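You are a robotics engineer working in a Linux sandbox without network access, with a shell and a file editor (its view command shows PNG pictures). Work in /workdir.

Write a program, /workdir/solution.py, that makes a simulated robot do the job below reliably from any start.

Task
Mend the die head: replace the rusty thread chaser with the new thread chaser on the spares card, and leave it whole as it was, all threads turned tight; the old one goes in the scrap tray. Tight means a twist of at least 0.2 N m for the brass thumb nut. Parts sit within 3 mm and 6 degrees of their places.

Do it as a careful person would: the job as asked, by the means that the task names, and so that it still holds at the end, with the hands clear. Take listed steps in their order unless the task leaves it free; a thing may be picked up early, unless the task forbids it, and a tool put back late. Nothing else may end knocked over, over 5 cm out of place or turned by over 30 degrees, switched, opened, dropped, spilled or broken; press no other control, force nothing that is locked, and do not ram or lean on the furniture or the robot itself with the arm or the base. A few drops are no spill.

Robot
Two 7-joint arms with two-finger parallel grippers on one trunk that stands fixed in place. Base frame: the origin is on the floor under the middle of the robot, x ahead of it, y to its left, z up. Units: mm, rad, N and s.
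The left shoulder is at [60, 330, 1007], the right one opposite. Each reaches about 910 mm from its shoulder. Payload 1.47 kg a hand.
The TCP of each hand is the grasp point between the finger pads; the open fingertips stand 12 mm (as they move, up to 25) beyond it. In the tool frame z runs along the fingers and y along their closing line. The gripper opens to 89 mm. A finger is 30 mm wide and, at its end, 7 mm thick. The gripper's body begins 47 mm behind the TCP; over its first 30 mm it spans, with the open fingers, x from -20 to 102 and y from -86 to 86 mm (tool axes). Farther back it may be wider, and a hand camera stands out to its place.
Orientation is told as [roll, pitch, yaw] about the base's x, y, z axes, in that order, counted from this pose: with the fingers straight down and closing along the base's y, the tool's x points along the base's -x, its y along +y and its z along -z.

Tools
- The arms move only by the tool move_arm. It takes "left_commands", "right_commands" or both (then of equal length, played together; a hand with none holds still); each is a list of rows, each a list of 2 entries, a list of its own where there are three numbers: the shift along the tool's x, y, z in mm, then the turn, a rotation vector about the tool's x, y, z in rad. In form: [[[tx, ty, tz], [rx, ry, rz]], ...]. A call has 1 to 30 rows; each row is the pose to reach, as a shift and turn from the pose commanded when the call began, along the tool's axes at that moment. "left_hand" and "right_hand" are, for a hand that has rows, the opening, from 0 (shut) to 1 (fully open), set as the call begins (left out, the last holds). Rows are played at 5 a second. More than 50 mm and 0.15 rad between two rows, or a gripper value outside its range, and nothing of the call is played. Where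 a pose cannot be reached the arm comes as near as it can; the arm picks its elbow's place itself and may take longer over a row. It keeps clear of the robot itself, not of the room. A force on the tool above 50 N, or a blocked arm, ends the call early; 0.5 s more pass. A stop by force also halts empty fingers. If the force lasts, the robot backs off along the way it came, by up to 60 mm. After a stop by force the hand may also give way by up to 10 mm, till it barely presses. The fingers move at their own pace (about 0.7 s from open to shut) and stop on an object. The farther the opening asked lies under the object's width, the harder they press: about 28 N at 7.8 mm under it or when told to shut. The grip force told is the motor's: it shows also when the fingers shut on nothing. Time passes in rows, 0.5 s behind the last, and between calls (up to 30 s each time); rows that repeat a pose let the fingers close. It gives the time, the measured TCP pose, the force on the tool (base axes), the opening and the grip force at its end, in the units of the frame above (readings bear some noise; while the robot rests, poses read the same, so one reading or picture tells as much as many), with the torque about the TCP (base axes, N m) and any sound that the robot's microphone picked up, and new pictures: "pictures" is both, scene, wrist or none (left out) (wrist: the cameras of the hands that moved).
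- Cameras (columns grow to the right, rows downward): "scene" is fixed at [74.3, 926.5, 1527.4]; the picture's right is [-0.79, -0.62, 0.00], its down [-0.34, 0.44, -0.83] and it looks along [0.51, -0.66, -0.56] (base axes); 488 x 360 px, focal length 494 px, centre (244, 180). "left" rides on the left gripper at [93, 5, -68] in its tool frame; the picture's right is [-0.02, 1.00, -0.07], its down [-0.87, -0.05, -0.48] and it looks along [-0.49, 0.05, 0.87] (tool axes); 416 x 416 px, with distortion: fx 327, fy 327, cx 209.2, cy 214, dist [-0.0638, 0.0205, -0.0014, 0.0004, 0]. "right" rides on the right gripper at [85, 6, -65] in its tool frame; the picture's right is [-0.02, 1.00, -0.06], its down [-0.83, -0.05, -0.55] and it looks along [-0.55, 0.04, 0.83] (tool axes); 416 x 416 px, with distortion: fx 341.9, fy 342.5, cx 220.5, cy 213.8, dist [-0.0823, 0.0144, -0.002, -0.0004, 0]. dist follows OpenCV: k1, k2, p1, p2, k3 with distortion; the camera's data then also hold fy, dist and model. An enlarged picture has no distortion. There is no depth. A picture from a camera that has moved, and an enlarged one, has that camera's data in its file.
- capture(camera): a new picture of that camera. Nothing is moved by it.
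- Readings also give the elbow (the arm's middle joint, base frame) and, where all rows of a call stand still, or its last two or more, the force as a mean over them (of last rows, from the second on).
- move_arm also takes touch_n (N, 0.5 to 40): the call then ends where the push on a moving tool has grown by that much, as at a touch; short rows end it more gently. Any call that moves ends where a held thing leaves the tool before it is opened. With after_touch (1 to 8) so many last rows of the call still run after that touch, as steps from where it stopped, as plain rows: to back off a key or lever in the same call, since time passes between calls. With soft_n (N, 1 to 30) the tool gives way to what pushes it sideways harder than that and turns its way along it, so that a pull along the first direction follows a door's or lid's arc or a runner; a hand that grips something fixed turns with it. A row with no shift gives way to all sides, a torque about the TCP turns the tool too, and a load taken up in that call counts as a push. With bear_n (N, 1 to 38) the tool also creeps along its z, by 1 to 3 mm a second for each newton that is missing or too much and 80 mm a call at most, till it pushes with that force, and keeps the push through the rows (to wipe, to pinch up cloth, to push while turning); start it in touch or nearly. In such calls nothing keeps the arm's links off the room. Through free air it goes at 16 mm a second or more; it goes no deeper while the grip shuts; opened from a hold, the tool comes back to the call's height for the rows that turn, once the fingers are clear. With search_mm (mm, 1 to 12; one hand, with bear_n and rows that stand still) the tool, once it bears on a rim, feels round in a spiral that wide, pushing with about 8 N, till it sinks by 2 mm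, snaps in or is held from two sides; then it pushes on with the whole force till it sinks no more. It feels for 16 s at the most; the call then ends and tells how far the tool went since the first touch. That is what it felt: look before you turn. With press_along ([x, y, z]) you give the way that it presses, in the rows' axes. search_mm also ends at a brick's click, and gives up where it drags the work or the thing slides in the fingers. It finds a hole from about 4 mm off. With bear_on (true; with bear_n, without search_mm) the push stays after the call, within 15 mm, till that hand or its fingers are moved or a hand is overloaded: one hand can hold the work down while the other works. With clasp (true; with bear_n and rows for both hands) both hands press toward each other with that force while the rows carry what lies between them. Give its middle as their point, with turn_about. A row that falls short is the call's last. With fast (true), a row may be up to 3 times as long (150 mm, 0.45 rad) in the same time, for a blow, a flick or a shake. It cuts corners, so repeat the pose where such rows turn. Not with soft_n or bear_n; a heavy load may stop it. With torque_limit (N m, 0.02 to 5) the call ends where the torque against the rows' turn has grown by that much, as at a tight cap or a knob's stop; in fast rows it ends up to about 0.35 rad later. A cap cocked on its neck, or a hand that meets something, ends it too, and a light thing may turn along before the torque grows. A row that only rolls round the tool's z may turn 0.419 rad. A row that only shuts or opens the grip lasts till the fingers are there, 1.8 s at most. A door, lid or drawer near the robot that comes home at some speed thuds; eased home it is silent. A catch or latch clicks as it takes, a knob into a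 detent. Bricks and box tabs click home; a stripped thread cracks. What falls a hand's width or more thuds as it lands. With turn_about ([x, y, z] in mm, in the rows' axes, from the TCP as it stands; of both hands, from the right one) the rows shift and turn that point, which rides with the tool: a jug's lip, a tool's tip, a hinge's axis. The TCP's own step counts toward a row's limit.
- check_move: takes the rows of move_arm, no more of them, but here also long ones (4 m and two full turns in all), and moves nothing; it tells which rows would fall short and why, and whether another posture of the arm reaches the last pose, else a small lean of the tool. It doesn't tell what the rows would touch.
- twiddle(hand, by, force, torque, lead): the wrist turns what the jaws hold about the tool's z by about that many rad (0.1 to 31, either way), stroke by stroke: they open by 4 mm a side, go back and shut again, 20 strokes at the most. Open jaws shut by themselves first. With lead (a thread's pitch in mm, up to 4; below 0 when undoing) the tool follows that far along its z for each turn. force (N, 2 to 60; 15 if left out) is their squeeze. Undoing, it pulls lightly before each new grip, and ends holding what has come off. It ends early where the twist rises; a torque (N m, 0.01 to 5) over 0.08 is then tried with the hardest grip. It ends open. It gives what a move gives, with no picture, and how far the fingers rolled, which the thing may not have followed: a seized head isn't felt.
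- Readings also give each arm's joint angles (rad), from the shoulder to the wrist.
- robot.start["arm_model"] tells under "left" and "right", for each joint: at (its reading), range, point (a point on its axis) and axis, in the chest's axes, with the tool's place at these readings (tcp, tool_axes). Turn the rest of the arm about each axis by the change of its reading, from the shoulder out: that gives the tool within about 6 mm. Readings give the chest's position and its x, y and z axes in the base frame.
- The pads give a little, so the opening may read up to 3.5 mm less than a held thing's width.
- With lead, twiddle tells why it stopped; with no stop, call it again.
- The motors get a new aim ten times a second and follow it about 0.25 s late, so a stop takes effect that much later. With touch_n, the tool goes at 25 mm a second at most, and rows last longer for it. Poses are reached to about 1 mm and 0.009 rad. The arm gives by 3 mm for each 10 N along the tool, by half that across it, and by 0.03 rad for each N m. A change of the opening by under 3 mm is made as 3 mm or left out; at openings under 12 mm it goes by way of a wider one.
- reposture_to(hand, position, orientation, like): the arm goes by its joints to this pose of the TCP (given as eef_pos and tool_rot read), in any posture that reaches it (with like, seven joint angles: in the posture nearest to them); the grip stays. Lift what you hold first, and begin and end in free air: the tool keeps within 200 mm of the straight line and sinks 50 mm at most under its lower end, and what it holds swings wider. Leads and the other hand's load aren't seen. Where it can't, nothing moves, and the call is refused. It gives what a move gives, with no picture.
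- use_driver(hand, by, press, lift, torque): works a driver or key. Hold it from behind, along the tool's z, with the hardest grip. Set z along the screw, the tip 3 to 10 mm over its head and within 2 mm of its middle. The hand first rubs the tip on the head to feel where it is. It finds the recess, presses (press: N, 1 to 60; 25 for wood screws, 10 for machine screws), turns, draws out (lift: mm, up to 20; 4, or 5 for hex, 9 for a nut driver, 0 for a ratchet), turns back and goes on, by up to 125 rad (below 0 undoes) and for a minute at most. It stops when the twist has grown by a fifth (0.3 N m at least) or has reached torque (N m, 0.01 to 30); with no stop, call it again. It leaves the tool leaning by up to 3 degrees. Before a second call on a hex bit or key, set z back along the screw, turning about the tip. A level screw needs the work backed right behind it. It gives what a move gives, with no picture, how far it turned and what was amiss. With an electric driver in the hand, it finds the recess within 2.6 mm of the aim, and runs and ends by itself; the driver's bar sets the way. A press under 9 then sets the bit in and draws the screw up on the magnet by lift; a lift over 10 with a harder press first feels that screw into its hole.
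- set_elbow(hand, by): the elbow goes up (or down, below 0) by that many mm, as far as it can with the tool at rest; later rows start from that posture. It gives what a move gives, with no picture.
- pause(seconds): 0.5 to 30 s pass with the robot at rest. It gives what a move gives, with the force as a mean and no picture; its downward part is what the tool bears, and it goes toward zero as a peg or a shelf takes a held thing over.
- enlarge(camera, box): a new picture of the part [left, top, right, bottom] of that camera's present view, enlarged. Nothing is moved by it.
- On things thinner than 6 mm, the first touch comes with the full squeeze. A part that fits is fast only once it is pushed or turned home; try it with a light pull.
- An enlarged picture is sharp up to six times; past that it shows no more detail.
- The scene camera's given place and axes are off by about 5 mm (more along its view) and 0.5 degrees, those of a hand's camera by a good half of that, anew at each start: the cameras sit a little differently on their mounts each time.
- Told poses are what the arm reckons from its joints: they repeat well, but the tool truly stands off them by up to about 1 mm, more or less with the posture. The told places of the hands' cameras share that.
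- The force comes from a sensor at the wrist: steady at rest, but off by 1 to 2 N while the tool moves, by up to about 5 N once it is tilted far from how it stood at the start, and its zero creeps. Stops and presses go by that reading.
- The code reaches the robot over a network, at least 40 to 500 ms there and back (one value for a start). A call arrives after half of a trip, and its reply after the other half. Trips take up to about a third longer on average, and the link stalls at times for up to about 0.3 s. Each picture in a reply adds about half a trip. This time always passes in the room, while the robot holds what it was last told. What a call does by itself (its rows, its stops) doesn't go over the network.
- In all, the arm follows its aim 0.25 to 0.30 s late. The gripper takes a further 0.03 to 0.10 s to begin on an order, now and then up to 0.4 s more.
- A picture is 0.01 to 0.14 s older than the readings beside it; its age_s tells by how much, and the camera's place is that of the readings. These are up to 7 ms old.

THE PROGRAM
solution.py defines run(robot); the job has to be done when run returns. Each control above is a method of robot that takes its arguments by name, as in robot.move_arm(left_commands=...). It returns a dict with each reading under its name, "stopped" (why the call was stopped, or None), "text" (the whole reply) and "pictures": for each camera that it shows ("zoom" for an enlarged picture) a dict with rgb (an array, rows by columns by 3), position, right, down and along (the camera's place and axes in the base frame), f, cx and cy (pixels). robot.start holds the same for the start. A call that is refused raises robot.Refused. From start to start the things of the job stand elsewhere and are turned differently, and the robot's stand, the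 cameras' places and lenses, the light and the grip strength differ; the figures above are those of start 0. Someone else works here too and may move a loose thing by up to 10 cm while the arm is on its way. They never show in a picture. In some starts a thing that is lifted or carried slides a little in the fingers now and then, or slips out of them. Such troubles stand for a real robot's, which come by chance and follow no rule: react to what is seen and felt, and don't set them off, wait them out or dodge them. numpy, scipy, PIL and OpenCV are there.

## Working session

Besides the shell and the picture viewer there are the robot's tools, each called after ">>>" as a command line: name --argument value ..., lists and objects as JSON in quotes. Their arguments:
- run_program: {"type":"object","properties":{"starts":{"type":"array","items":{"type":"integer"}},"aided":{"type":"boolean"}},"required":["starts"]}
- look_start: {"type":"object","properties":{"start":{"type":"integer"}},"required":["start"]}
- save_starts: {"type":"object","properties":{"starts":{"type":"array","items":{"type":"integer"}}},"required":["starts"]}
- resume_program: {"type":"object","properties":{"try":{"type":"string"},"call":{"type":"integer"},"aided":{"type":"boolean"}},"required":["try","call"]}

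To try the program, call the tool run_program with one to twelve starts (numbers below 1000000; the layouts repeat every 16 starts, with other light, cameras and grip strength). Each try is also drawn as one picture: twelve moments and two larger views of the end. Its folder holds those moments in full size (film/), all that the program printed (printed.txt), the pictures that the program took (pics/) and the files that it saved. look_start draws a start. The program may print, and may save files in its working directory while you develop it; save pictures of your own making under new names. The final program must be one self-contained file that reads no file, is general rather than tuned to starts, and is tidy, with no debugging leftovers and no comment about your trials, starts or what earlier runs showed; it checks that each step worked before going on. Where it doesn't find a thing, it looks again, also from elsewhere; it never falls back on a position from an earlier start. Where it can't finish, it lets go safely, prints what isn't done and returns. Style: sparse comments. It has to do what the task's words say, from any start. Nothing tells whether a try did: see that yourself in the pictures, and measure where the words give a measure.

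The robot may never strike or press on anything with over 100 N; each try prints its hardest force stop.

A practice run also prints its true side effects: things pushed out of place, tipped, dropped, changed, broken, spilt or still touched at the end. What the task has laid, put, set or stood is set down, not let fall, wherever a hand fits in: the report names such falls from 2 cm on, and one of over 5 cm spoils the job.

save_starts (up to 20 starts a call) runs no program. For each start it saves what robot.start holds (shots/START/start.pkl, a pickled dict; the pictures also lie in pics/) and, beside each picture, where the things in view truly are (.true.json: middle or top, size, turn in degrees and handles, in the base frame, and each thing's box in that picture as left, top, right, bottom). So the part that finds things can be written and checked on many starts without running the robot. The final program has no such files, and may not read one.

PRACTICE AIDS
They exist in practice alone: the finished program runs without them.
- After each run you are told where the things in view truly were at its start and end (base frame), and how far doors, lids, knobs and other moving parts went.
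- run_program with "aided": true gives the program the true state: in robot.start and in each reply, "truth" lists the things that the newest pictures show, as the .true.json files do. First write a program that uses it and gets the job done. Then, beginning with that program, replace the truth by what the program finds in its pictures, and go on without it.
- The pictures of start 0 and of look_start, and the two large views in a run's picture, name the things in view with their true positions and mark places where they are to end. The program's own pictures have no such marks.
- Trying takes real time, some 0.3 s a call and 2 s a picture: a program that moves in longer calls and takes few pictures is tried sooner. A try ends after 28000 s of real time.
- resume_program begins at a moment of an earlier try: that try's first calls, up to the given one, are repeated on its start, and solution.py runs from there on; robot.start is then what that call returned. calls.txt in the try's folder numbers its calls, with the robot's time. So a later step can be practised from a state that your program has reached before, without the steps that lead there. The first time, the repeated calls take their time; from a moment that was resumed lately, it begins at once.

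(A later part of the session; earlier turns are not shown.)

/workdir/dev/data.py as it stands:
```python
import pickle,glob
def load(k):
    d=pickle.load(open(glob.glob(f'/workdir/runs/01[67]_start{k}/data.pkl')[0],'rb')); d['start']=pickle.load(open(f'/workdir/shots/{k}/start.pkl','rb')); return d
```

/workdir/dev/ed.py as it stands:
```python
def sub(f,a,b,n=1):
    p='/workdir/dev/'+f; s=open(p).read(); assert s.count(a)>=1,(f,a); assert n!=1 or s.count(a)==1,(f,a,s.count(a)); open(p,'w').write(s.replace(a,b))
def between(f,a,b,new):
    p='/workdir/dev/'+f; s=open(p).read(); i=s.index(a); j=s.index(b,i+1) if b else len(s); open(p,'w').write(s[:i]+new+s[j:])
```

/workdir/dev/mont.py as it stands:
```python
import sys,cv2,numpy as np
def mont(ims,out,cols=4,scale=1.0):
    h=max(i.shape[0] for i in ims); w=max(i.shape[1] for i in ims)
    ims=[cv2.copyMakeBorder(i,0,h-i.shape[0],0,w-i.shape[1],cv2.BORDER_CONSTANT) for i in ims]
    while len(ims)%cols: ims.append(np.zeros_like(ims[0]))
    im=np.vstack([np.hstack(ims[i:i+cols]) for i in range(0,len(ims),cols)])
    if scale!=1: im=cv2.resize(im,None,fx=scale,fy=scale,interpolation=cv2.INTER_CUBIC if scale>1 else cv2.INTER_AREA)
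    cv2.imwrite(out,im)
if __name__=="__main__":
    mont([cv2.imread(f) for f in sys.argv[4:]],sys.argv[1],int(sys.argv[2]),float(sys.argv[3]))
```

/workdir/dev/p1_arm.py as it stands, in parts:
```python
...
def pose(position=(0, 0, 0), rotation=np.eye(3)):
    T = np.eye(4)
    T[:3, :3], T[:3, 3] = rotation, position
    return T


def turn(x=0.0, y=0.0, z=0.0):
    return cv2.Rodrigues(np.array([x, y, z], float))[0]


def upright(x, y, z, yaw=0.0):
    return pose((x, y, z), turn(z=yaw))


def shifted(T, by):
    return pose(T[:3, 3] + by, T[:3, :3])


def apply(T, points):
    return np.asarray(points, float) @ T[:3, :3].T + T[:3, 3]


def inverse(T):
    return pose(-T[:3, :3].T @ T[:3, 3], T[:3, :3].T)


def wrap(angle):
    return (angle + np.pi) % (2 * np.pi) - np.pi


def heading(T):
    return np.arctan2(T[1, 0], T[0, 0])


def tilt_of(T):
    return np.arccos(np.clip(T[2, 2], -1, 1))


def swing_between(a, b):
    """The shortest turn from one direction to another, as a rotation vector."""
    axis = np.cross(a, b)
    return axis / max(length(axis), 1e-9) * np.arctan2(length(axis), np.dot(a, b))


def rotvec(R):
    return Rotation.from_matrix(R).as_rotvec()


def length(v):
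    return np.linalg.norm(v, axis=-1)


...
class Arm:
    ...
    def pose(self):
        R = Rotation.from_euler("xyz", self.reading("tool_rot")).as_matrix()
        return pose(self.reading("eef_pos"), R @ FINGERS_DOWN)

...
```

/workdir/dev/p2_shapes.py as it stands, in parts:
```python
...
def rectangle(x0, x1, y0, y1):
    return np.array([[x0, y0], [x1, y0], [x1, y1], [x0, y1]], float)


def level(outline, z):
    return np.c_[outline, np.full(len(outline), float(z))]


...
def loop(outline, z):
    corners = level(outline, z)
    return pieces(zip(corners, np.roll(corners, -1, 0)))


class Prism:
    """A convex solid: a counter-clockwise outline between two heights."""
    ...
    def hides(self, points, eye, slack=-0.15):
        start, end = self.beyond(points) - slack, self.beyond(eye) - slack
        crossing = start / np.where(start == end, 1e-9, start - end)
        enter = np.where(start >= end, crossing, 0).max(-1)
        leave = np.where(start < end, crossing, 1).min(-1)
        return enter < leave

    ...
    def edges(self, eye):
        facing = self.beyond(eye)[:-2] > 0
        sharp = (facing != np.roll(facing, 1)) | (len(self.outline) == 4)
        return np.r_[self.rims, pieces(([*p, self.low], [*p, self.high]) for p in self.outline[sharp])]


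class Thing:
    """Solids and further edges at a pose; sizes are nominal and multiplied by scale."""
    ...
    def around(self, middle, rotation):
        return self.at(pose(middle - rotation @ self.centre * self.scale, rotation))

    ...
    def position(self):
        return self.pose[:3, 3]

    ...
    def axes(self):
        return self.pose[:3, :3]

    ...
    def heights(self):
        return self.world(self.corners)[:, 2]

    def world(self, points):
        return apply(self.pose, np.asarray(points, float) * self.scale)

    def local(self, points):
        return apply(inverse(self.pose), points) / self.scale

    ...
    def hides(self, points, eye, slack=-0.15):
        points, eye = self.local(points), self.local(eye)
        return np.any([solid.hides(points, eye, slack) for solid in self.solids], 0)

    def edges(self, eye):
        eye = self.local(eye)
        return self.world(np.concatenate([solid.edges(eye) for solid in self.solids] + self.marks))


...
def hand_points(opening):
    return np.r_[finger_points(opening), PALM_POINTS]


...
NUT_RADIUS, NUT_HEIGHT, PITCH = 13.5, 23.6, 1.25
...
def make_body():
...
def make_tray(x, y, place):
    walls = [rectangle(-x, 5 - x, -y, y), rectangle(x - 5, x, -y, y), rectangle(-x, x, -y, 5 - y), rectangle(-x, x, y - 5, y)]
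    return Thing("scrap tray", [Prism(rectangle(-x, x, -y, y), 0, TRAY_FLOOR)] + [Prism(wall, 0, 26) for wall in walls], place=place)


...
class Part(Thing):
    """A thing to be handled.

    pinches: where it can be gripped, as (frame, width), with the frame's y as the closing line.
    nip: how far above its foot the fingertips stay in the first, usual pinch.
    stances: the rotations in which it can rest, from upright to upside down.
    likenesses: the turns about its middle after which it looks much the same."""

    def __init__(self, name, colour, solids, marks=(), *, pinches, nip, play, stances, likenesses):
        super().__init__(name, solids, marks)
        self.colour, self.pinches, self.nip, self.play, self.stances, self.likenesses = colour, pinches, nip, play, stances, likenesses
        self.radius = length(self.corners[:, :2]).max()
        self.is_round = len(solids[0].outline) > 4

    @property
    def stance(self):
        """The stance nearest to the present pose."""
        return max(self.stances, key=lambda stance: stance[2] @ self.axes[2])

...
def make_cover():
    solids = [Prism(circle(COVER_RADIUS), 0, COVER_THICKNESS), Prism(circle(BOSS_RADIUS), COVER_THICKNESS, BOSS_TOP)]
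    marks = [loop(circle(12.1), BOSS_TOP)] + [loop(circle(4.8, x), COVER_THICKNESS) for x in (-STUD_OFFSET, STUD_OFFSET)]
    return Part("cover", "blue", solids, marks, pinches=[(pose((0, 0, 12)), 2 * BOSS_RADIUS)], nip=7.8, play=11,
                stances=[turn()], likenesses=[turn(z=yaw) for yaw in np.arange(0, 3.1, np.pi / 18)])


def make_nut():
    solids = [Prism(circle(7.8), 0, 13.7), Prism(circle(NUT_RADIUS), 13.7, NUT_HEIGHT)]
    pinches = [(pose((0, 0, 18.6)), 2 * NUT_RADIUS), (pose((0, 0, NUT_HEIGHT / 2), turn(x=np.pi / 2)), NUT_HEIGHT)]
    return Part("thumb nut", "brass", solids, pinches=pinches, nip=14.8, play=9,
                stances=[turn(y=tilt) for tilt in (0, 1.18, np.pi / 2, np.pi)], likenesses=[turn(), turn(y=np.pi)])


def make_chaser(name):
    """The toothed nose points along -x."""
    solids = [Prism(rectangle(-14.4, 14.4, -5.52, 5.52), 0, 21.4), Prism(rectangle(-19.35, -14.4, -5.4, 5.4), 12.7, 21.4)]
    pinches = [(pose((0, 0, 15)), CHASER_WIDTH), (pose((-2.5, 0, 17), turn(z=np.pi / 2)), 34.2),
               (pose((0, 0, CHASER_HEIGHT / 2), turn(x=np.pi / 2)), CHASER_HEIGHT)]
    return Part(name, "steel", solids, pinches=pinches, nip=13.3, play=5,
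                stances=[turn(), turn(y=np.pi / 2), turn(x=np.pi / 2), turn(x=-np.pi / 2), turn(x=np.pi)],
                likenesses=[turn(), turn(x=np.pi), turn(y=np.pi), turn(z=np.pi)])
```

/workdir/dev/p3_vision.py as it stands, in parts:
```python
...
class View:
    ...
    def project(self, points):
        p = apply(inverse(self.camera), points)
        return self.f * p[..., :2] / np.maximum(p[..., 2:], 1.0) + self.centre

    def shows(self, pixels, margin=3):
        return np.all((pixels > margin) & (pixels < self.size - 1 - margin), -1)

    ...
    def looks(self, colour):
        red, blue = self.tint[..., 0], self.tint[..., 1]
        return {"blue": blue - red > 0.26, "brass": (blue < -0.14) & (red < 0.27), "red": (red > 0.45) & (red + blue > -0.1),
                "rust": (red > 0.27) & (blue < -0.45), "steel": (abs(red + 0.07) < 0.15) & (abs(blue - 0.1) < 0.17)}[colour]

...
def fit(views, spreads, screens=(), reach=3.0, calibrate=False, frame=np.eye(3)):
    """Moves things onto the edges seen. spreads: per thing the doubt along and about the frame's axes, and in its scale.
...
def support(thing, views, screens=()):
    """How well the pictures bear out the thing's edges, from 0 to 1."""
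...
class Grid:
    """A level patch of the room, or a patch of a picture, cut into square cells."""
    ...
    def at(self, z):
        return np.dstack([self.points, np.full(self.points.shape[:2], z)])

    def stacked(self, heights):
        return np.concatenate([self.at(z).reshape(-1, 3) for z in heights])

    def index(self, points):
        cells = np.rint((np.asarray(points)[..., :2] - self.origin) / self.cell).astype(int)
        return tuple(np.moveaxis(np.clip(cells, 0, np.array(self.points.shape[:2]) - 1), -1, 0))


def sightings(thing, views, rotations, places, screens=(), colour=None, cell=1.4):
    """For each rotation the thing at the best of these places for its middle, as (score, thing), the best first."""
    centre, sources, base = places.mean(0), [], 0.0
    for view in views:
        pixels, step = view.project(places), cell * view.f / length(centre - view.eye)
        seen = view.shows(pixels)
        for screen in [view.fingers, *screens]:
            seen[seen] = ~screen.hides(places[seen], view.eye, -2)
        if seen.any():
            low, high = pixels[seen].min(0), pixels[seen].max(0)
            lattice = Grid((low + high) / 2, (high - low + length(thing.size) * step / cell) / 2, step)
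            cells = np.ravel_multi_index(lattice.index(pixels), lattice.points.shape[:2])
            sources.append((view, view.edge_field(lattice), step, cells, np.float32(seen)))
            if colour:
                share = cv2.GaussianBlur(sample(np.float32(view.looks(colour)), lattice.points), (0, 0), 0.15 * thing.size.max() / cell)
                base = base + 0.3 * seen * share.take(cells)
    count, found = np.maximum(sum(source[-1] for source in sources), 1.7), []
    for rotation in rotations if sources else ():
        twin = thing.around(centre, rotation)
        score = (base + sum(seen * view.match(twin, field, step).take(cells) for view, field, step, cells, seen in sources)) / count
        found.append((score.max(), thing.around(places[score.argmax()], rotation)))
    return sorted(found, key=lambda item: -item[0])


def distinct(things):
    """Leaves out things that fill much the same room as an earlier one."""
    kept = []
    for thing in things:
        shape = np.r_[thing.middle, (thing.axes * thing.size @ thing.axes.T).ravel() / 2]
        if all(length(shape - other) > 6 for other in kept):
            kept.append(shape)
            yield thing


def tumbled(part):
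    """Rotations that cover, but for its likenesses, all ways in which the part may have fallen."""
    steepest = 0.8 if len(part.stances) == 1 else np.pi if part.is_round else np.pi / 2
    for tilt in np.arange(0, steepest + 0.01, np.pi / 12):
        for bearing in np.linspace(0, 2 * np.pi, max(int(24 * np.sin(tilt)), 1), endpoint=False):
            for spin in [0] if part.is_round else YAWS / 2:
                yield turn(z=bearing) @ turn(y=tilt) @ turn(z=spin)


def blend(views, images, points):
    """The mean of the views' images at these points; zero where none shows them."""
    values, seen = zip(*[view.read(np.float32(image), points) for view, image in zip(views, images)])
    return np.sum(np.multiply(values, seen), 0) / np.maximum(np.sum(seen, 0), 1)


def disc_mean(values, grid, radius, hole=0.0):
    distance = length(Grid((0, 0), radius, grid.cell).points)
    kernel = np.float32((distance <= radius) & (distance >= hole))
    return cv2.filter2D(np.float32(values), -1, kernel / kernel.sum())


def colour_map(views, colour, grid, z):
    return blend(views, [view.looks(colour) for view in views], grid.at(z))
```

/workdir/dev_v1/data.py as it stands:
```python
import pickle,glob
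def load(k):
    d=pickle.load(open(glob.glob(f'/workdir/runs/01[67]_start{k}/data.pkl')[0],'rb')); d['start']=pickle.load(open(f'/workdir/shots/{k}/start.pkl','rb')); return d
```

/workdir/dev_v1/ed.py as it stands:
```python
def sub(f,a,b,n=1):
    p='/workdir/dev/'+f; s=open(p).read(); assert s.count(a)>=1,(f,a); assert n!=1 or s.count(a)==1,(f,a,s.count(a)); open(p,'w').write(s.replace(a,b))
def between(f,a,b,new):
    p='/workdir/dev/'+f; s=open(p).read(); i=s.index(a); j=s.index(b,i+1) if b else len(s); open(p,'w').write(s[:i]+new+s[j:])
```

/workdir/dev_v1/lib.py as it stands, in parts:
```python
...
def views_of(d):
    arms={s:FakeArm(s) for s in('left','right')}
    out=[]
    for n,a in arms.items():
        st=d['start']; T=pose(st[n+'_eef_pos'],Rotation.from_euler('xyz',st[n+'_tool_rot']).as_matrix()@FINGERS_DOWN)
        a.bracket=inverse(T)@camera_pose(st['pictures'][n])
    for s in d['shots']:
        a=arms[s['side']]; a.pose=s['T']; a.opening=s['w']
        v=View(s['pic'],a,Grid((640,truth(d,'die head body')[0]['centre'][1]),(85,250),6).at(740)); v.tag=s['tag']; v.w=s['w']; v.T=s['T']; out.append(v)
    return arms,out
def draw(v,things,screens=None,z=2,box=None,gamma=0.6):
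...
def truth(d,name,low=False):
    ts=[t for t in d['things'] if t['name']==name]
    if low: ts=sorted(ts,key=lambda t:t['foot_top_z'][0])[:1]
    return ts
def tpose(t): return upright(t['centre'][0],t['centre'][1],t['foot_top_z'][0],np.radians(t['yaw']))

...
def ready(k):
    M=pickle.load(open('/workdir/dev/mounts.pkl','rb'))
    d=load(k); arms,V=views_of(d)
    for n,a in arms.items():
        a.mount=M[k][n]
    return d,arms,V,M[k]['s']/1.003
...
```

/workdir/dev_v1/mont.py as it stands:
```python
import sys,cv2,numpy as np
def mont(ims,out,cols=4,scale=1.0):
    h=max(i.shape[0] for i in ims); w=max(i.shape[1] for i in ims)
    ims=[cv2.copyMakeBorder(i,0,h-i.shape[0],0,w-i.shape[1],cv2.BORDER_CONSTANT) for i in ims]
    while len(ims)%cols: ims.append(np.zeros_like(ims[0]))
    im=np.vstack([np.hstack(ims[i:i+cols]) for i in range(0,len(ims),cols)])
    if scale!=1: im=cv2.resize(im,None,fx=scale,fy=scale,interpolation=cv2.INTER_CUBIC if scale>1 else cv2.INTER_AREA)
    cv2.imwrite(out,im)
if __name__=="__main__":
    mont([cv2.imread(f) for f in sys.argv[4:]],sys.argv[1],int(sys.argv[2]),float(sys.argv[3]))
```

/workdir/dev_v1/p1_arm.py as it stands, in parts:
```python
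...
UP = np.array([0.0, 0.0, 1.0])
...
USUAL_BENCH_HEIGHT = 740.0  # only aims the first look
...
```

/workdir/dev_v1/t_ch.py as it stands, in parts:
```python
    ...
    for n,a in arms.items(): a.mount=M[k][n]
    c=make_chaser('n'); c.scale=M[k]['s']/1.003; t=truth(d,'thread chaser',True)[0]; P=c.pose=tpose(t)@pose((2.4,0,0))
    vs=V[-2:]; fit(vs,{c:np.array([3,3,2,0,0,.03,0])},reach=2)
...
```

```bash
cd /workdir/dev && python3 - <<'E'
from ed import *
between('p3_vision.py','def distinct(things):','def tumbled','''def distinct(parts, distance, angle=np.pi):
    """Leaves out parts that, but for their likenesses, lie as an earlier one does."""
    kept = []
    for part in parts:
        near = [np.diag(part.axes.T @ other.axes) for other in kept if length(part.middle - other.middle) < distance]
        if not any((agree[2] if part.is_round else abs(agree).min()) >= np.cos(angle) - 1e-9 for agree in near):
            kept.append(part)
            yield part


''')
sub('p3_vision.py','''    centre, sources, base = places.mean(0), [], 0.0
''','''    centre, sources, base = places.mean(0), [], 0.0
    screens = [screen for screen in screens if screen.gap(places[::97]).min() < 50]
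''')
sub('p3_vision.py','''        seen = view.shows(pixels)
        for screen in [view.fingers, *screens]:
''','''        seen = view.shows(pixels)
        seen[seen] = view.clear[tuple(pixels[seen, ::-1].astype(int).T)] > 0.5
        for screen in screens:
''')
E
cat > p4_scene.py <<'E'


# ---------------------------------------------------------------- the bench and what is on it

def doubt(xy, z, yaw=0.0, tilt=0.0, scale=0.0):
    return np.array([xy, xy, z, tilt, tilt, yaw, scale])


def peaks(values, grid, apart):
    """The places of the highest values, no two of them closer than `apart`."""
    values = np.array(values, float)
    while np.isfinite(values.max()):
        spot = grid.points[np.unravel_index(values.argmax(), values.shape)]
        values[length(grid.points - spot) < apart] = -np.inf
        yield spot


class Scene:
    """What is known of the bench and of the things on it."""

    def __init__(self):
        self.body, self.cover, self.nuts = make_body(), make_cover(), [make_nut(), make_nut()]
        self.chasers = [make_chaser("thread chaser") for _ in range(4)]
        self.spare = make_chaser("new thread chaser")
        self.parts = [self.cover, *self.nuts, *self.chasers, self.spare]
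        self.mounted = self.parts[:-1]
        self.tray = self.leaflet = self.inland = None
        self.grid = Grid((700, 0), (250, 560), 2)
        self.bare = np.zeros(self.grid.points.shape[:2], bool)

    @property
    def ground(self):
        return USUAL_BENCH_HEIGHT if self.body.pose is None else self.body.position[2]

    def bench_points(self):
        y = 0 if self.body.pose is None else self.body.position[1]
        return Grid((640, y), (85, 250), 6).at(self.ground)

    def others(self, *left_out):
        """The things whose places are known, but for these and their twins."""
        things = [thing for thing in (self.body, *self.parts, self.tray, self.leaflet) if thing and thing.pose is not None]
        return [thing for thing in things if not any(other and other.solids is thing.solids for other in left_out)]

    def nominal_seat(self, part):
        if part is self.cover:
            return pose((0, 0, COVER_SEAT))
        if part in self.nuts:
            return upright(0, 0, NUT_SEAT, np.pi * self.nuts.index(part)) @ pose((STUD_OFFSET, 0, 0))
        return upright(0, 0, POCKET_FLOOR, np.pi / 4 + np.pi / 2 * self.chasers.index(part)) @ pose((POCKET_OFFSET, 0, 0))

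    def seat(self, part):
        seat = self.nominal_seat(part)
        return pose(self.body.world(seat[:3, 3]), self.body.axes @ seat[:3, :3])

    def is_seated(self, part, raised=0.0):
        if part not in (self.cover, *self.nuts, *self.chasers):
            return False
        off = inverse(self.seat(part)) @ part.pose
        turned = tilt_of(off) if part in self.nuts else length(rotvec(off[:3, :3]))
        return length(off[:2, 3]) < 2.5 and -2.5 < off[2, 3] < 1.8 + raised and turned < 0.1

    def is_aside(self, part):
        """Whether the part stands upright on the bench, clear of the die head."""
        return tilt_of(part.pose) < 0.2 and part.heights.min() < self.ground + 8 and self.body.gap(part.world(part.corners)).min() > 0

    def is_scrapped(self, part):
        return bool(self.tray) and np.all(abs(self.tray.local(part.middle)) < self.tray.size / [2, 2, 1] - [8, 8, 2])

    def head(self):
        """The die head with what shows of the mounted parts, as one thing."""
        solids, marks = list(self.body.solids), list(self.body.marks)
        for part in self.mounted:
            if part not in self.chasers or self.cover not in self.mounted:
                seat = self.nominal_seat(part)
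                solids += [Prism(apply(seat, level(solid.outline, 0))[:, :2], solid.low + seat[2, 3], solid.high + seat[2, 3])
                           for solid in part.solids]
                marks += [apply(seat, mark) for mark in part.marks]
        head = Thing("die head", solids, marks, self.body.pose)
        head.scale = self.body.scale
        return head

    def set_head(self, head):
        self.body.pose = head.pose
        for thing in [self.body, *self.parts]:
            thing.scale = head.scale
        for part in self.mounted:
            part.pose = self.seat(part)

    def move_head(self, place):
        for part in self.mounted:
            part.pose = place @ inverse(self.body.pose) @ part.pose
        self.body.pose = place

    def clearance(self, T, opening, *left_out):
        points = apply(T, hand_points(opening))
        gaps = [points[:, 2].min() - self.ground]
        for thing in self.others(*left_out):
            near = points[length(points - thing.middle) < length(thing.size) / 2 + 15]
            gaps += [thing.gap(near).min()] if len(near) else []
        return min(gaps)

    def relief(self, *left_out):
        """For each cell of the map, the height of the tallest thing on or close by it."""
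        relief = np.full(self.bare.shape, self.ground + 6)
        solids = [thing.world(solid.corners) for thing in self.others(self.leaflet, *left_out) for solid in thing.solids]
        for corners in sorted(solids, key=lambda corners: corners[:, 2].max()):
            relief[self.grid.hull(corners)] = max(corners[:, 2].max(), self.ground + 6)
        return ndimage.maximum_filter(relief, 9)

    def room(self, part):
        """For each cell of the map, how far the nearest other thing or edge is."""
        room = self.grid.depth(self.bare)
        for thing in self.others(part, self.leaflet):
            room = np.minimum(room, self.grid.depth(~self.grid.hull(thing.world(thing.corners))) - (18 if thing is self.spare else 5))
        return room

    def free_spots(self, part):
        """Places on the bare bench for the part, the best first: roomy, close by and away from the edges."""
        room, points = self.room(part), self.grid.points
        if part is not self.cover and self.cover in self.mounted:
            for spot in self.free_spots(self.cover)[:1]:
                room = np.minimum(room, length(points - spot[:2]) - COVER_RADIUS - 8)
        way = length(points - part.position[:2]) + length(points - self.body.position[:2])
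        merit = np.minimum(room, part.radius + 18) + 0.4 * np.minimum(self.inland, 80) - 0.045 * way - 0.08 * np.maximum(points[..., 0] - 630, 0)
        merit[(room < part.radius * part.scale - 3) | (length(points - self.body.position[:2]) > 330)] = -np.inf
        return [np.r_[spot, self.ground] for spot in islice(peaks(merit, self.grid, 35), 8)]

    # ---- what the pictures tell

    def find_head(self, views):
        grid, known = Grid((680, 0), (200, 380), 2), self.body.pose is not None
        blue = disc_mean(colour_map(views, "blue", grid, self.ground + 55), grid, 44)
        spots, half, rises, yaws = islice(peaks(blue, grid, 60), 5), 30, np.arange(-36, 37, 3), np.arange(0, np.pi, 0.08)
        if known:
            spots, half, rises, yaws = [self.body.position], 120, [0], heading(self.body.pose) + np.arange(-0.72, 0.73, 0.08)
        heads = []
        for spot in spots:
            head = self.head()
            places = Grid(spot, half, 2).stacked(self.ground + head.centre[2] * head.scale + np.array(rises))
            for _, head in sightings(head, views, [turn(z=yaw) for yaw in yaws], places, cell=2)[:1]:
                for reach in (6, 3):
                    fit(views, {head: doubt(8, 0.3, 0.1) if known else doubt(8, 12, 0.1, scale=0.04)}, reach=reach)
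                heads.append((support(head, views), head))
            if heads and heads[-1][0] > 0.7:
                break
        proof, head = max(heads, key=lambda item: item[0], default=(0, None))
        if proof > 0.45:
            self.move_head(head.pose) if known else self.set_head(head)
        return proof > 0.45

    def track_head(self, views, pocket=None):
        """Corrects the die head's place; the rim of an empty pocket counts most."""
        body, screens = self.body.at(self.body.pose), self.others(self.body, self.leaflet)
        if pocket is not None:
            rim = apply(pocket, body.scale * loop(rectangle(-15.05, 15.05, -6.2, 6.2), BODY_TOP - POCKET_FLOOR))
            body.marks = body.marks + [body.local(rim)] * 3
        for reach in (4, 1.2):
            fit(views, {body: doubt(3, 0.7, 0.05)}, screens, reach)
        found = support(body, views, screens) > 0.5
        if found:
            self.move_head(body.pose)
        return found

    def map_bench(self, views):
        bare = blend(views, [view.bare for view in views], self.grid.at(self.ground)) > 0.6
        patches, _ = ndimage.label(ndimage.binary_opening(bare, iterations=2))
        near = patches[np.all(abs(self.grid.points - self.body.position[:2]) < [55, 150], -1)]
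        self.bare |= (patches > 0) & (np.bincount(near, minlength=patches.max() + 1)[patches] > 150)
        self.leaflet = self.leaflet or self.find_leaflet()
        self.inland = self.grid.depth(self.grid.hull(np.r_[self.grid.points[self.bare], [self.body.position[:2]]]))
        if self.leaflet:
            self.inland = np.minimum(self.inland, 1.5 * self.leaflet.gap(self.grid.at(self.ground)))
        self.tray = self.find_tray(views)

    def find_leaflet(self):
        """The longest straight border of the bare bench behind the die head is the leaflet's foot."""
        along, best = np.arange(-400, 400, 2.0), (40, None)
        for angle, distance in product(np.radians(np.arange(-25, 25.1, 0.7)), np.arange(56, 300, 2.0)):
            foot = upright(*self.body.position, angle) @ pose((distance, 0, 0))
            before, behind = (self.bare[self.grid.index(foot[:3, 3] + x * foot[:3, 0] + np.outer(along, foot[:3, 1]))] for x in (-3, 4))
            if np.sum(before & ~behind) > best[0]:
                best = np.sum(before & ~behind), (foot, before, behind)
        if not best[1]:
            return None
        foot, before, behind = best[1]
        runs, _ = ndimage.label(ndimage.binary_closing(~behind, iterations=4))
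        span = along[runs == np.bincount(runs[before & (runs > 0)]).argmax()]
        board = Prism(rectangle(-4, 200, span[0] - 4, span[-1] + 4), -20, 320)
        return Thing("leaflet", [board], place=foot @ pose(rotation=turn(y=0.35)))

    def find_tray(self, views):
        red = colour_map(views, "red", self.grid, self.ground + 18) > 0.4
        patches, count = ndimage.label(ndimage.binary_opening(ndimage.binary_fill_holes(ndimage.binary_closing(red, iterations=3)), iterations=4))
        if not count:
            return None
        cells = self.grid.points[patches == np.bincount(patches[patches > 0]).argmax()]
        centre, (x, y), angle = cv2.minAreaRect(np.float32(cells))
        return make_tray(x / 2, y / 2, upright(*centre, self.ground, np.radians(angle))) if min(x, y) > 65 else None

    def likely_places(self, part, views):
        """Where on the bench the part may lie, by pictures from high up."""
        poses = (part.around(np.zeros(3), turn(z=yaw) @ stance) for stance in part.stances for yaw in np.arange(24) * np.pi / 12)
        rotations, screens, found = [twin.axes for twin in distinct(poses, 1, 0.1)], self.others(part, self.leaflet), []
        for tile in Grid((690, self.body.position[1]), (160, 360), 80).points.reshape(-1, 2):
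            places = Grid(tile, 40, 1.4).stacked(self.ground + np.arange(6, 19, 2.5))
            places = places[self.inland[self.grid.index(places)] > 0]
            if len(places) > 500:
                found += sightings(part, views, rotations, places, screens, part.colour)[:1]
        twins = list(islice(distinct((twin for _, twin in sorted(found, key=lambda item: -item[0])), 30), 8))
        ranked = sorted(twins, key=lambda twin: -self.likeliest([twin], views, 0.0)[0])
        return [twin.middle for twin in ranked[:4]]

    def proof(self, part, views):
        """How well the pictures bear the part out; zero if the colour is wrong or another thing is in its place."""
        screens, core = self.others(part, self.leaflet), part.world(part.pinches[0][0][:3, 3])
        points = core + Grid((0, 0), 4, 2).at(0)
        clear = [view for view in views if not any(screen.hides(core, view.eye) for screen in screens)]
        if not clear or blend(clear, [view.looks(part.colour) for view in clear], points).mean() < 0.25:
            return 0.0
        return support(part, views, screens)

    def likeliest(self, twins, views, tilt):
        """Fits each guess of a part to the pictures; gives the best, as (proof, twin)."""
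        for twin in twins:
            for reach in (4, 2) if tilt else (2.5,):
                fit(views, {twin: doubt(4, 4, 0.15, tilt)}, self.others(twin, self.leaflet), reach)
        return max(((self.proof(twin, views), twin) for twin in twins), key=lambda item: item[0], default=(0.0, None))

    def recognise(self, part, guess, views):
        """Fixes the part's pose from a guess that may be wrong by one of its likenesses."""
        proof, twin = self.likeliest([part.around(guess.middle, guess.axes @ R) for R in part.likenesses], views, 0.1)
        if proof < 0.62:
            return False
        if part in self.nuts:
            twin = twin.around(twin.middle, turn(z=np.arctan2(twin.axes[1, 2], twin.axes[0, 2])) @ turn(y=tilt_of(twin.pose)))
        if part is self.cover and twin.axes[:, 0] @ part.axes[:, 0] < 0:
            twin = twin.around(twin.middle, twin.axes @ turn(z=np.pi))
        askew = swing_between(twin.axes @ twin.stance[2], UP)
        if length(askew) * part.radius < 1.5:
            _, twin = self.likeliest([twin.around(twin.middle, turn(*askew) @ twin.axes)], views, 0.0)
        part.pose = twin.pose
        return True

    def discover(self, part, views, near):
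        """Finds the part in close pictures of a place, however it lies there."""
        places = Grid(near, 45, 1.5).stacked(self.ground + np.arange(5.5, 85, 1.8))
        places = places[places[:, 2] < self.relief(part)[self.grid.index(places)] + part.radius]
        found = sightings(part, views, list(tumbled(part)), places, self.others(part, self.leaflet), part.colour)
        proof, twin = self.likeliest(list(islice(distinct((twin for _, twin in found), 6, 0.45), 8)), views, 0.2)
        return proof > 0.4 and self.recognise(part, twin, views)

    def track(self, part, views):
        """Corrects the part's place by a few millimetres, if the newest picture shows it there."""
        twin = part.at(part.pose)
        for reach in (4, 1.5):
            fit(views, {twin: doubt(3, 0.4, 0.08)}, self.others(part, self.leaflet), reach)
        found = support(twin, views[-1:], self.others(part, self.leaflet)) > 0.55
        if found:
            part.pose = twin.pose
        return found
E
python3 - <<'E'
from ed import *
sub('p3_vision.py','''    def index(self, points):''','''    def hull(self, points):
        cells = np.int32(np.transpose(self.index(points)[::-1]))
        return cv2.fillConvexPoly(np.zeros(self.points.shape[:2], np.uint8), cv2.convexHull(np.ascontiguousarray(cells)), 1) > 0

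    def depth(self, region):
        """For each cell, how far it lies inside the region."""
        return ndimage.distance_transform_edt(np.pad(region, 1))[1:-1, 1:-1] * self.cell

    def index(self, points):''')
E
cat > t_find.py <<'E'
from lib import *
import time
ims=[]
for k in map(int,sys.argv[1:]):
    d,arms,V,s=ready(k); b=tpose(truth(d,'die head body')[0]); S=V[:6]
    t0=time.time(); sc=Scene(); ok=sc.find_head([V[i] for i in (1,2,4,5)]); t1=time.time()
    out=[k,ok,(sc.body.position-b[:3,3]),round(np.degrees(wrap(2*(heading(sc.body.pose)-heading(b)))/2),1),round(sc.body.scale-s,3)]
    sc.map_bench(S); t2=time.time()
    t=truth(d,'thread chaser',True)[0]; P=tpose(t)@pose((2.4,0,0))
    L=sc.likely_places(sc.spare,S); t3=time.time()
    out+=['cand',np.round([length(p-t['centre']) for p in L])]
    ok=sc.discover(sc.spare,V[-2:],L[0]+[15,-10,0]); t4=time.time()
    if ok: E=inverse(P)@sc.spare.pose; out+=[E[:3,3],rotvec(E[:3,:3]),round(sc.proof(sc.spare,V[-2:]),2)]
    out+=['tray',(sc.tray.position-truth(d,'scrap tray')[0]['centre'])[:2],sc.tray.size[:2].round()]
    print(*out,np.round([t1-t0,t2-t1,t3-t2,t4-t3]),flush=True)
E
export OMP_NUM_THREADS=1; (python3 t_find.py 0 1 2 3 4 5 6 7 > /tmp/a.txt 2>&1 &  python3 t_find.py 8 9 10 11 12 13 14 15 > /tmp/b.txt 2>&1; wait); cat /tmp/a.txt /tmp/b.txt
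```

```text
0 True [ 0.53 -0.31  0.67] 0.4 -0.001 cand [  5. 172. 390. 263.] [-0.16  0.61 -0.71] [-0. -0.  0.] 0.8 tray [-0.45 -1.41] [104. 122.] [12.  2. 22. 10.]
1 True [ 2.16 -1.11 -2.4 ] 0.3 0.011 cand [  4. 426. 212. 332.] [-1.14  0.65  0.71] [0.   0.   0.01] 0.73 tray [ 0.39 -2.23] [132. 113.] [ 7.  1. 18.  9.]
2 True [-0.24  0.6  -0.04] -0.2 -0.0 cand [  1. 278. 441. 251.] [0.42 1.22 0.03] [-0. -0.  0.] 0.84 tray [1.53 0.01] [127. 102.] [ 3.  1. 13. 11.]
3 True [ 0.75  0.97 -0.43] 0.1 0.003 cand [  3.  93. 142. 237.] tray [-0.78  0.5 ] [108. 121.] [12.  1. 17. 10.]
4 True [ 0.22  0.28 -1.14] 0.6 0.01 cand [  5. 143. 139. 224.] [-0.08 -0.8   1.15] [0.   0.   0.01] 0.8 tray [-1. -2.] [113. 124.] [ 5.  2. 22.  9.]
5 True [ 3.08 -0.92 -1.33] -0.3 0.013 cand [  6. 326. 105. 356.] [-1.21 -0.   -1.03] [-0.  0.  0.] 0.76 tray [ 2.69 -0.46] [128. 105.] [ 7.  1. 20.  9.]
6 True [-0.76  0.45 -0.08] -0.3 -0.002 cand [  5. 334. 188. 488.] [-0.01 -0.34 -0.55] [-0.  0.  0.] 0.83 tray [-2. -0.] [123. 106.] [ 5.  1. 17.  9.]
7 True [1.24 0.39 1.21] 0.3 0.002 cand [  6. 251. 257. 579.] [-0.11 -0.35  0.38] [-0.   -0.   -3.14] 0.7 tray [0.6 1.8] [118. 101.] [ 6.  1. 17.  8.]
8 True [-0.02 -0.26  0.83] -0.1 -0.0 cand [  0. 170.  97. 154.] [0.45 0.1  1.32] [-0.    0.    0.01] 0.82 tray [-0.61  0.89] [109. 118.] [ 7.  2. 17. 10.]
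9 True [ 0.02 -0.13 -0.57] -0.0 -0.001 cand [  5. 168. 176. 181.] [-0.12  0.25 -0.37] [-0.    0.   -0.01] 0.8 tray [-1.74  0.53] [136. 103.] [ 4.  2. 21.  9.]
10 True [ 1.   -0.14 -0.94] 0.1 0.003 cand [  8. 367. 187. 174.] [-0.36  1.37 20.88] [ 3.14  0.   -0.  ] 0.8 tray [ 0.26 -0.84] [108. 118.] [ 9.  1. 19.  9.]
11 True [ 1.44 -0.52 -0.67] -0.0 0.009 cand [  6.  67. 127. 277.] [ 0.38 -0.46 -0.35] [ 0. -0. -0.] 0.88 tray [-0.86 -1.39] [125. 101.] [ 4.  2. 23. 10.]
12 True [ 0.54 -0.63  0.86] 0.1 0.001 cand [  4.  62. 443. 218.] [-1.17 -0.09 21.83] [ 0.   -3.14  0.12] 0.79 tray [-0.43 -0.83] [103. 125.] [ 9.  1. 23.  9.]
13 True [0.59 0.91 0.45] 0.2 0.002 cand [  1. 122. 332. 136.] [-0.66 -0.52 -0.17] [-0. -0.  0.] 0.85 tray [-1.04 -1.33] [123. 104.] [ 3.  1. 15. 10.]
14 True [ 1.68 -0.13 -3.84] 1.2 0.016 cand [374.   6. 186. 276.] tray [0.78 0.1 ] [117. 110.] [ 9.  1. 20.  0.]
15 True [-1.38 -1.16  1.54] 0.4 -0.005 cand [  1. 335.  56. 178.] [ 0.88 -0.29 -0.3 ] [ 0.   -0.    0.01] 0.85 tray [-1.75 -2.63] [126. 103.] [ 9.  1. 14.  8.]
```

```bash
cd /workdir/dev && cat > t_flip.py <<'E'
from lib import *
ims=[]
for k in range(16):
    d,arms,V,s=ready(k); sc=Scene(); h=sc.head(); h.pose=tpose(truth(d,'die head body')[0]); h.scale=s; sc.set_head(h)
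    t=truth(d,'thread chaser',True)[0]; g=sc.spare.at(tpose(t)@pose((2.4,0,0))); vs=V[-2:]
    tw=[g.around(g.middle,g.axes@R) for R in g.likenesses]; sc.likeliest(tw,vs,0.1)
    print(k,np.round([support(t,vs) for t in tw],2),np.round([sc.proof(t,vs) for t in tw],2),np.round([tilt_of(t.pose) for t in tw],2),np.round([length(g.middle-v.eye)/v.f for v in vs],2))
    if k in (3,7,10,12):
        b=1+np.argmax([support(t,vs) for t in tw[1:]])
        for t in (tw[0],tw[b]):
            for v in vs:
                c=v.project(g.middle).astype(int); r=int(26*v.f/length(g.middle-v.eye)); im=draw(v,[t],z=3,box=(c[0]-r,c[1]-r,c[0]+r,c[1]+r),gamma=0.9); ims.append(cv2.resize(im,(330,330),interpolation=cv2.INTER_AREA))
mont(ims,'/workdir/pics/m.png',4)
E
export OMP_NUM_THREADS=1; python3 t_flip.py
```

```text
0 [0.8  0.75 0.62 0.61] [0.8  0.75 0.62 0.61] [0.01 3.13 3.12 0.01] [0.23 0.23]
1 [0.82 0.71 0.65 0.59] [0.82 0.71 0.65 0.59] [0.02 3.11 3.03 0.03] [0.22 0.22]
2 [0.83 0.71 0.58 0.57] [0.83 0.71 0.58 0.57] [0.01 3.13 3.13 0.04] [0.22 0.22]
3 [0.82 0.69 0.59 0.62] [0.82 0.69 0.59 0.62] [0.02 3.12 3.06 0.05] [0.22 0.22]
4 [0.81 0.71 0.6  0.64] [0.81 0.71 0.6  0.64] [0.02 3.12 3.13 0.03] [0.22 0.22]
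5 [0.78 0.67 0.58 0.57] [0.78 0.67 0.58 0.57] [0.01 3.12 3.13 0.04] [0.22 0.22]
6 [0.82 0.7  0.61 0.63] [0.82 0.7  0.61 0.63] [0.01 3.13 3.14 0.01] [0.22 0.22]
7 [0.84 0.72 0.6  0.61] [0.84 0.72 0.6  0.61] [0.02 3.12 3.12 0.22] [0.22 0.22]
8 [0.82 0.69 0.58 0.61] [0.82 0.69 0.58 0.61] [0.01 3.12 3.14 0.03] [0.22 0.22]
9 [0.8  0.75 0.64 0.65] [0.8  0.75 0.64 0.65] [0.01 3.12 3.11 0.03] [0.22 0.22]
10 [0.92 0.81 0.64 0.66] [0.92 0.81 0.64 0.66] [0.01 3.12 3.   0.12] [0.22 0.22]
11 [0.87 0.74 0.65 0.66] [0.87 0.74 0.65 0.66] [0.04 3.13 3.1  0.04] [0.22 0.22]
12 [0.82 0.68 0.64 0.66] [0.82 0.68 0.64 0.66] [0.08 3.06 3.07 0.04] [0.22 0.22]
13 [0.85 0.8  0.6  0.62] [0.85 0.8  0.6  0.62] [0.01 3.13 3.13 0.01] [0.22 0.22]
14 [0.85 0.8  0.65 0.62] [0.85 0.8  0.65 0.62] [0.01 3.13 3.1  0.02] [0.22 0.22]
15 [0.85 0.79 0.58 0.61] [0.85 0.79 0.58 0.61] [0.02 3.12 3.14 0.02] [0.22 0.22]
```

View /workdir/pics/m.png

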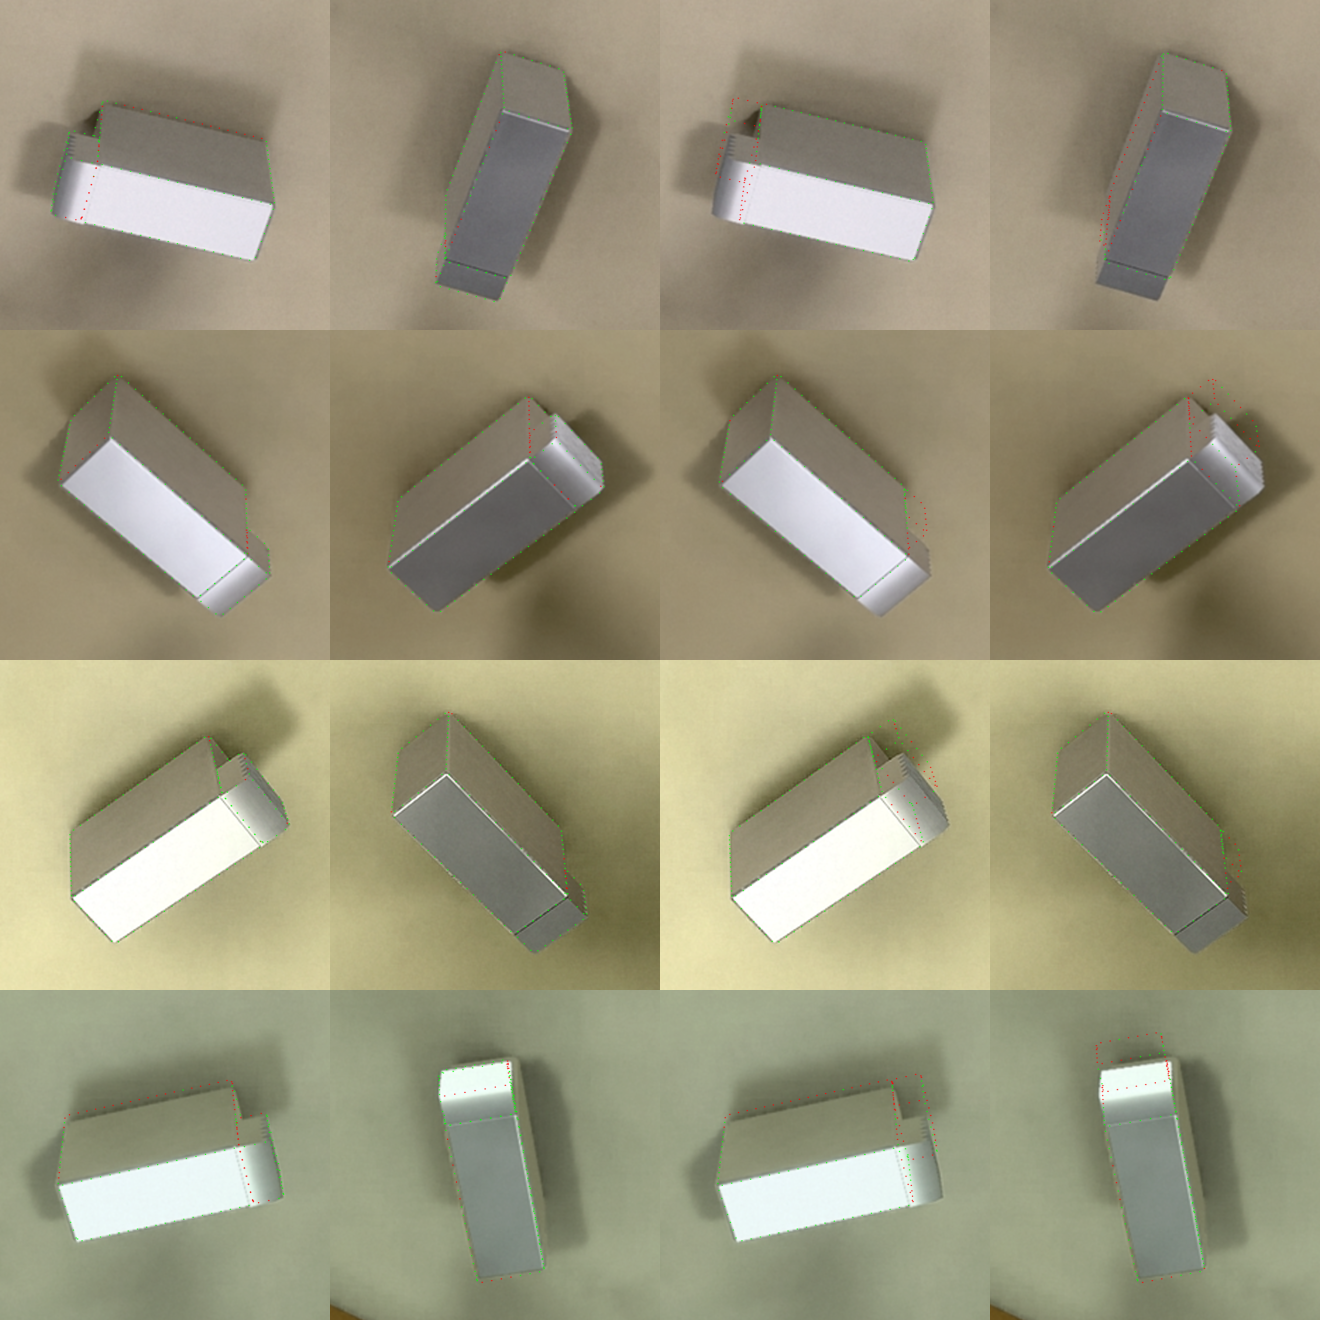

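```bash
cd /workdir/dev && python3 - <<'E'
from ed import *
sub('p1_arm.py','''def shifted(T, by):''','''def pivot(point, rotation):
    return pose(point - rotation @ point, rotation)


def shifted(T, by):''')
sub('p2_shapes.py','likenesses: the turns about its middle after','likenesses: the turns after')
sub('p2_shapes.py','likenesses=[turn(z=yaw) for yaw in np.arange(0, 3.1, np.pi / 18)])','likenesses=[upright(0, 0, 0, yaw) for yaw in np.arange(1, 18) * np.pi / 18])')
sub('p2_shapes.py','''np.pi / 2, np.pi)], likenesses=[turn(), turn(y=np.pi)])''','''np.pi / 2, np.pi)],
                likenesses=[pivot((0, 0, z), turn(y=np.pi)) for z in (NUT_HEIGHT / 2, 18.6)])''')
sub('p2_shapes.py','likenesses=[turn(), turn(x=np.pi), turn(y=np.pi), turn(z=np.pi)])','likenesses=[pivot((x, 0, 10.7), turn(*np.pi * axis)) for x in (0, -2.5) for axis in np.eye(3)])')
sub('p2_shapes.py','Prism(rectangle(-19.35, -14.4, -5.4, 5.4), 12.7, 21.4)','Prism(rectangle(-19.35, -14.1, -5.35, 5.35), 12.7, 21.2)')
sub('p4_scene.py','[part.around(guess.middle, guess.axes @ R) for R in part.likenesses]','[guess] + [part.at(guess.pose @ likeness) for likeness in part.likenesses]')
E
cat > t_disc.py <<'E'
from lib import *
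rng=np.random.default_rng(int(sys.argv[1]))
_l=Scene.likeliest
def l(self,tw,views,tilt):
    d0=[length(t.middle-g.middle) for t in tw]; r=_l(self,tw,views,tilt)
    if tilt==0.2: print('   ',' '.join(f"{a:.0f}>{length(t.middle-g.middle):.0f}:{self.proof(t,views):.2f}" for a,t in zip(d0,tw)))
    return r
Scene.likeliest=l
for k in map(int,sys.argv[1:]):
    d,arms,V,s=ready(k); sc=Scene(); h=sc.head(); h.pose=tpose(truth(d,'die head body')[0]); h.scale=s; sc.set_head(h)
    t=truth(d,'thread chaser',True)[0]; g=sc.spare.at(tpose(t)@pose((2.4,0,0))); vs=V[-2:]
    ok=sc.discover(sc.spare,vs,g.middle+np.r_[rng.uniform(-30,30,2),0]); out=[k,ok]
    if ok: E=inverse(g.pose)@sc.spare.pose; out+=[E[:3,3],rotvec(E[:3,:3]),round(sc.proof(sc.spare,vs),2)]
    print(*out,flush=True)
E
export OMP_NUM_THREADS=1; (python3 t_disc.py 0 1 2 3 4 5 6 7 > /tmp/a.txt 2>&1 &  python3 t_disc.py 8 9 10 11 12 13 14 15 > /tmp/b.txt 2>&1; wait); cat /tmp/a.txt /tmp/b.txt
```

```text
    6>4:0.48 3>1:0.81 8>7:0.45 2>2:0.59 7>6:0.54 9>5:0.43 11>14:0.43 9>12:0.38
0 True [-0.19  0.61 -0.72] [-0. -0.  0.] 0.81
    6>5:0.53 5>1:0.82 11>4:0.51 3>1:0.82 6>7:0.48 5>6:0.58 6>15:0.52 8>4:0.51
1 True [-1.3   0.33  0.35] [0. 0. 0.] 0.81
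    9>9:0.57 4>5:0.53 4>8:0.63 6>8:0.57 13>3:0.59 15>12:0.51 7>9:0.61 3>1:0.85
2 True [0.38 1.21 0.01] [-0. -0.  0.] 0.85
    6>8:0.43 8>7:0.46 5>3:0.64 7>7:0.53 2>2:0.55 12>10:0.45 9>9:0.48 5>2:0.85
3 True [-0.49 -0.78  2.29] [ 0. -0. -0.] 0.85
    6>6:0.60 2>2:0.82 8>11:0.66 15>10:0.55 6>5:0.57 13>12:0.59 5>5:0.70 4>3:0.51
4 True [-0.22 -0.66  1.15] [ 0.   -0.    0.01] 0.83
    5>7:0.53 5>6:0.58 4>7:0.55 4>6:0.50 7>5:0.56 8>10:0.44 5>1:0.81 9>8:0.44
5 True [-1.35  0.17 -0.49] [-0.    0.    0.01] 0.81
    6>6:0.68 13>4:0.60 6>4:0.61 6>1:0.85 12>10:0.57 5>5:0.61 6>10:0.61 14>12:0.49
6 True [-0.04 -0.36 -0.55] [-0. -0.  0.] 0.85
    8>13:0.66 4>4:0.63 11>9:0.61 8>8:0.48 7>6:0.69 6>6:0.68 2>1:0.86 11>9:0.65
7 True [-0.03 -0.41  0.62] [0.   0.   0.01] 0.85
    11>14:0.58 6>6:0.60 5>15:0.60 13>16:0.62 4>1:0.85 5>1:0.85 6>5:0.69 4>9:0.53
8 True [0.42 0.1  1.35] [ 0.   -0.    0.01] 0.85
    3>5:0.74 7>6:0.53 6>6:0.55 7>7:0.36 9>5:0.46 7>5:0.55 4>4:0.55 8>6:0.48
9 True [-0.13  0.22 -0.33] [-0.    0.   -0.01] 0.85
    11>10:0.54 6>6:0.49 12>6:0.49 2>2:0.92 8>12:0.54 15>6:0.50 6>3:0.64 7>6:0.49
10 True [-0.44  1.45 -0.26] [ 0. -0. -0.] 0.93
    4>1:0.88 4>1:0.72 5>1:0.49 3>1:0.50 5>4:0.55 5>1:0.88 6>1:0.72 6>8:0.48
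11 True [ 0.27 -0.45 -0.21] [ 0. -0. -0.] 0.87
    4>4:0.46 4>4:0.74 2>1:0.49 5>2:0.84 5>7:0.43 5>2:0.69 2>2:0.53 5>7:0.38
12 True [-0.96 -1.62  1.63] [-0.08 -0.01 -0.01] 0.83
    4>1:0.86 5>6:0.44 4>6:0.40 4>4:0.31 12>9:0.35 10>14:0.33 6>3:0.42 4>3:0.46
13 True [-0.67 -0.51 -0.16] [-0. -0.  0.] 0.87
    6>6:0.47 9>7:0.49 1>1:0.65 16>18:0.26 7>6:0.49 2>2:0.53 5>1:0.85 8>8:0.37
14 True [ 0.01 -0.62  0.77] [0. 0. 0.] 0.85
    6>5:0.47 2>1:0.86 5>4:0.52 5>6:0.54 7>9:0.46 2>4:0.60 8>6:0.37 8>10:0.44
15 True [ 0.82 -0.24 -0.47] [-0.   -0.    0.01] 0.86
```

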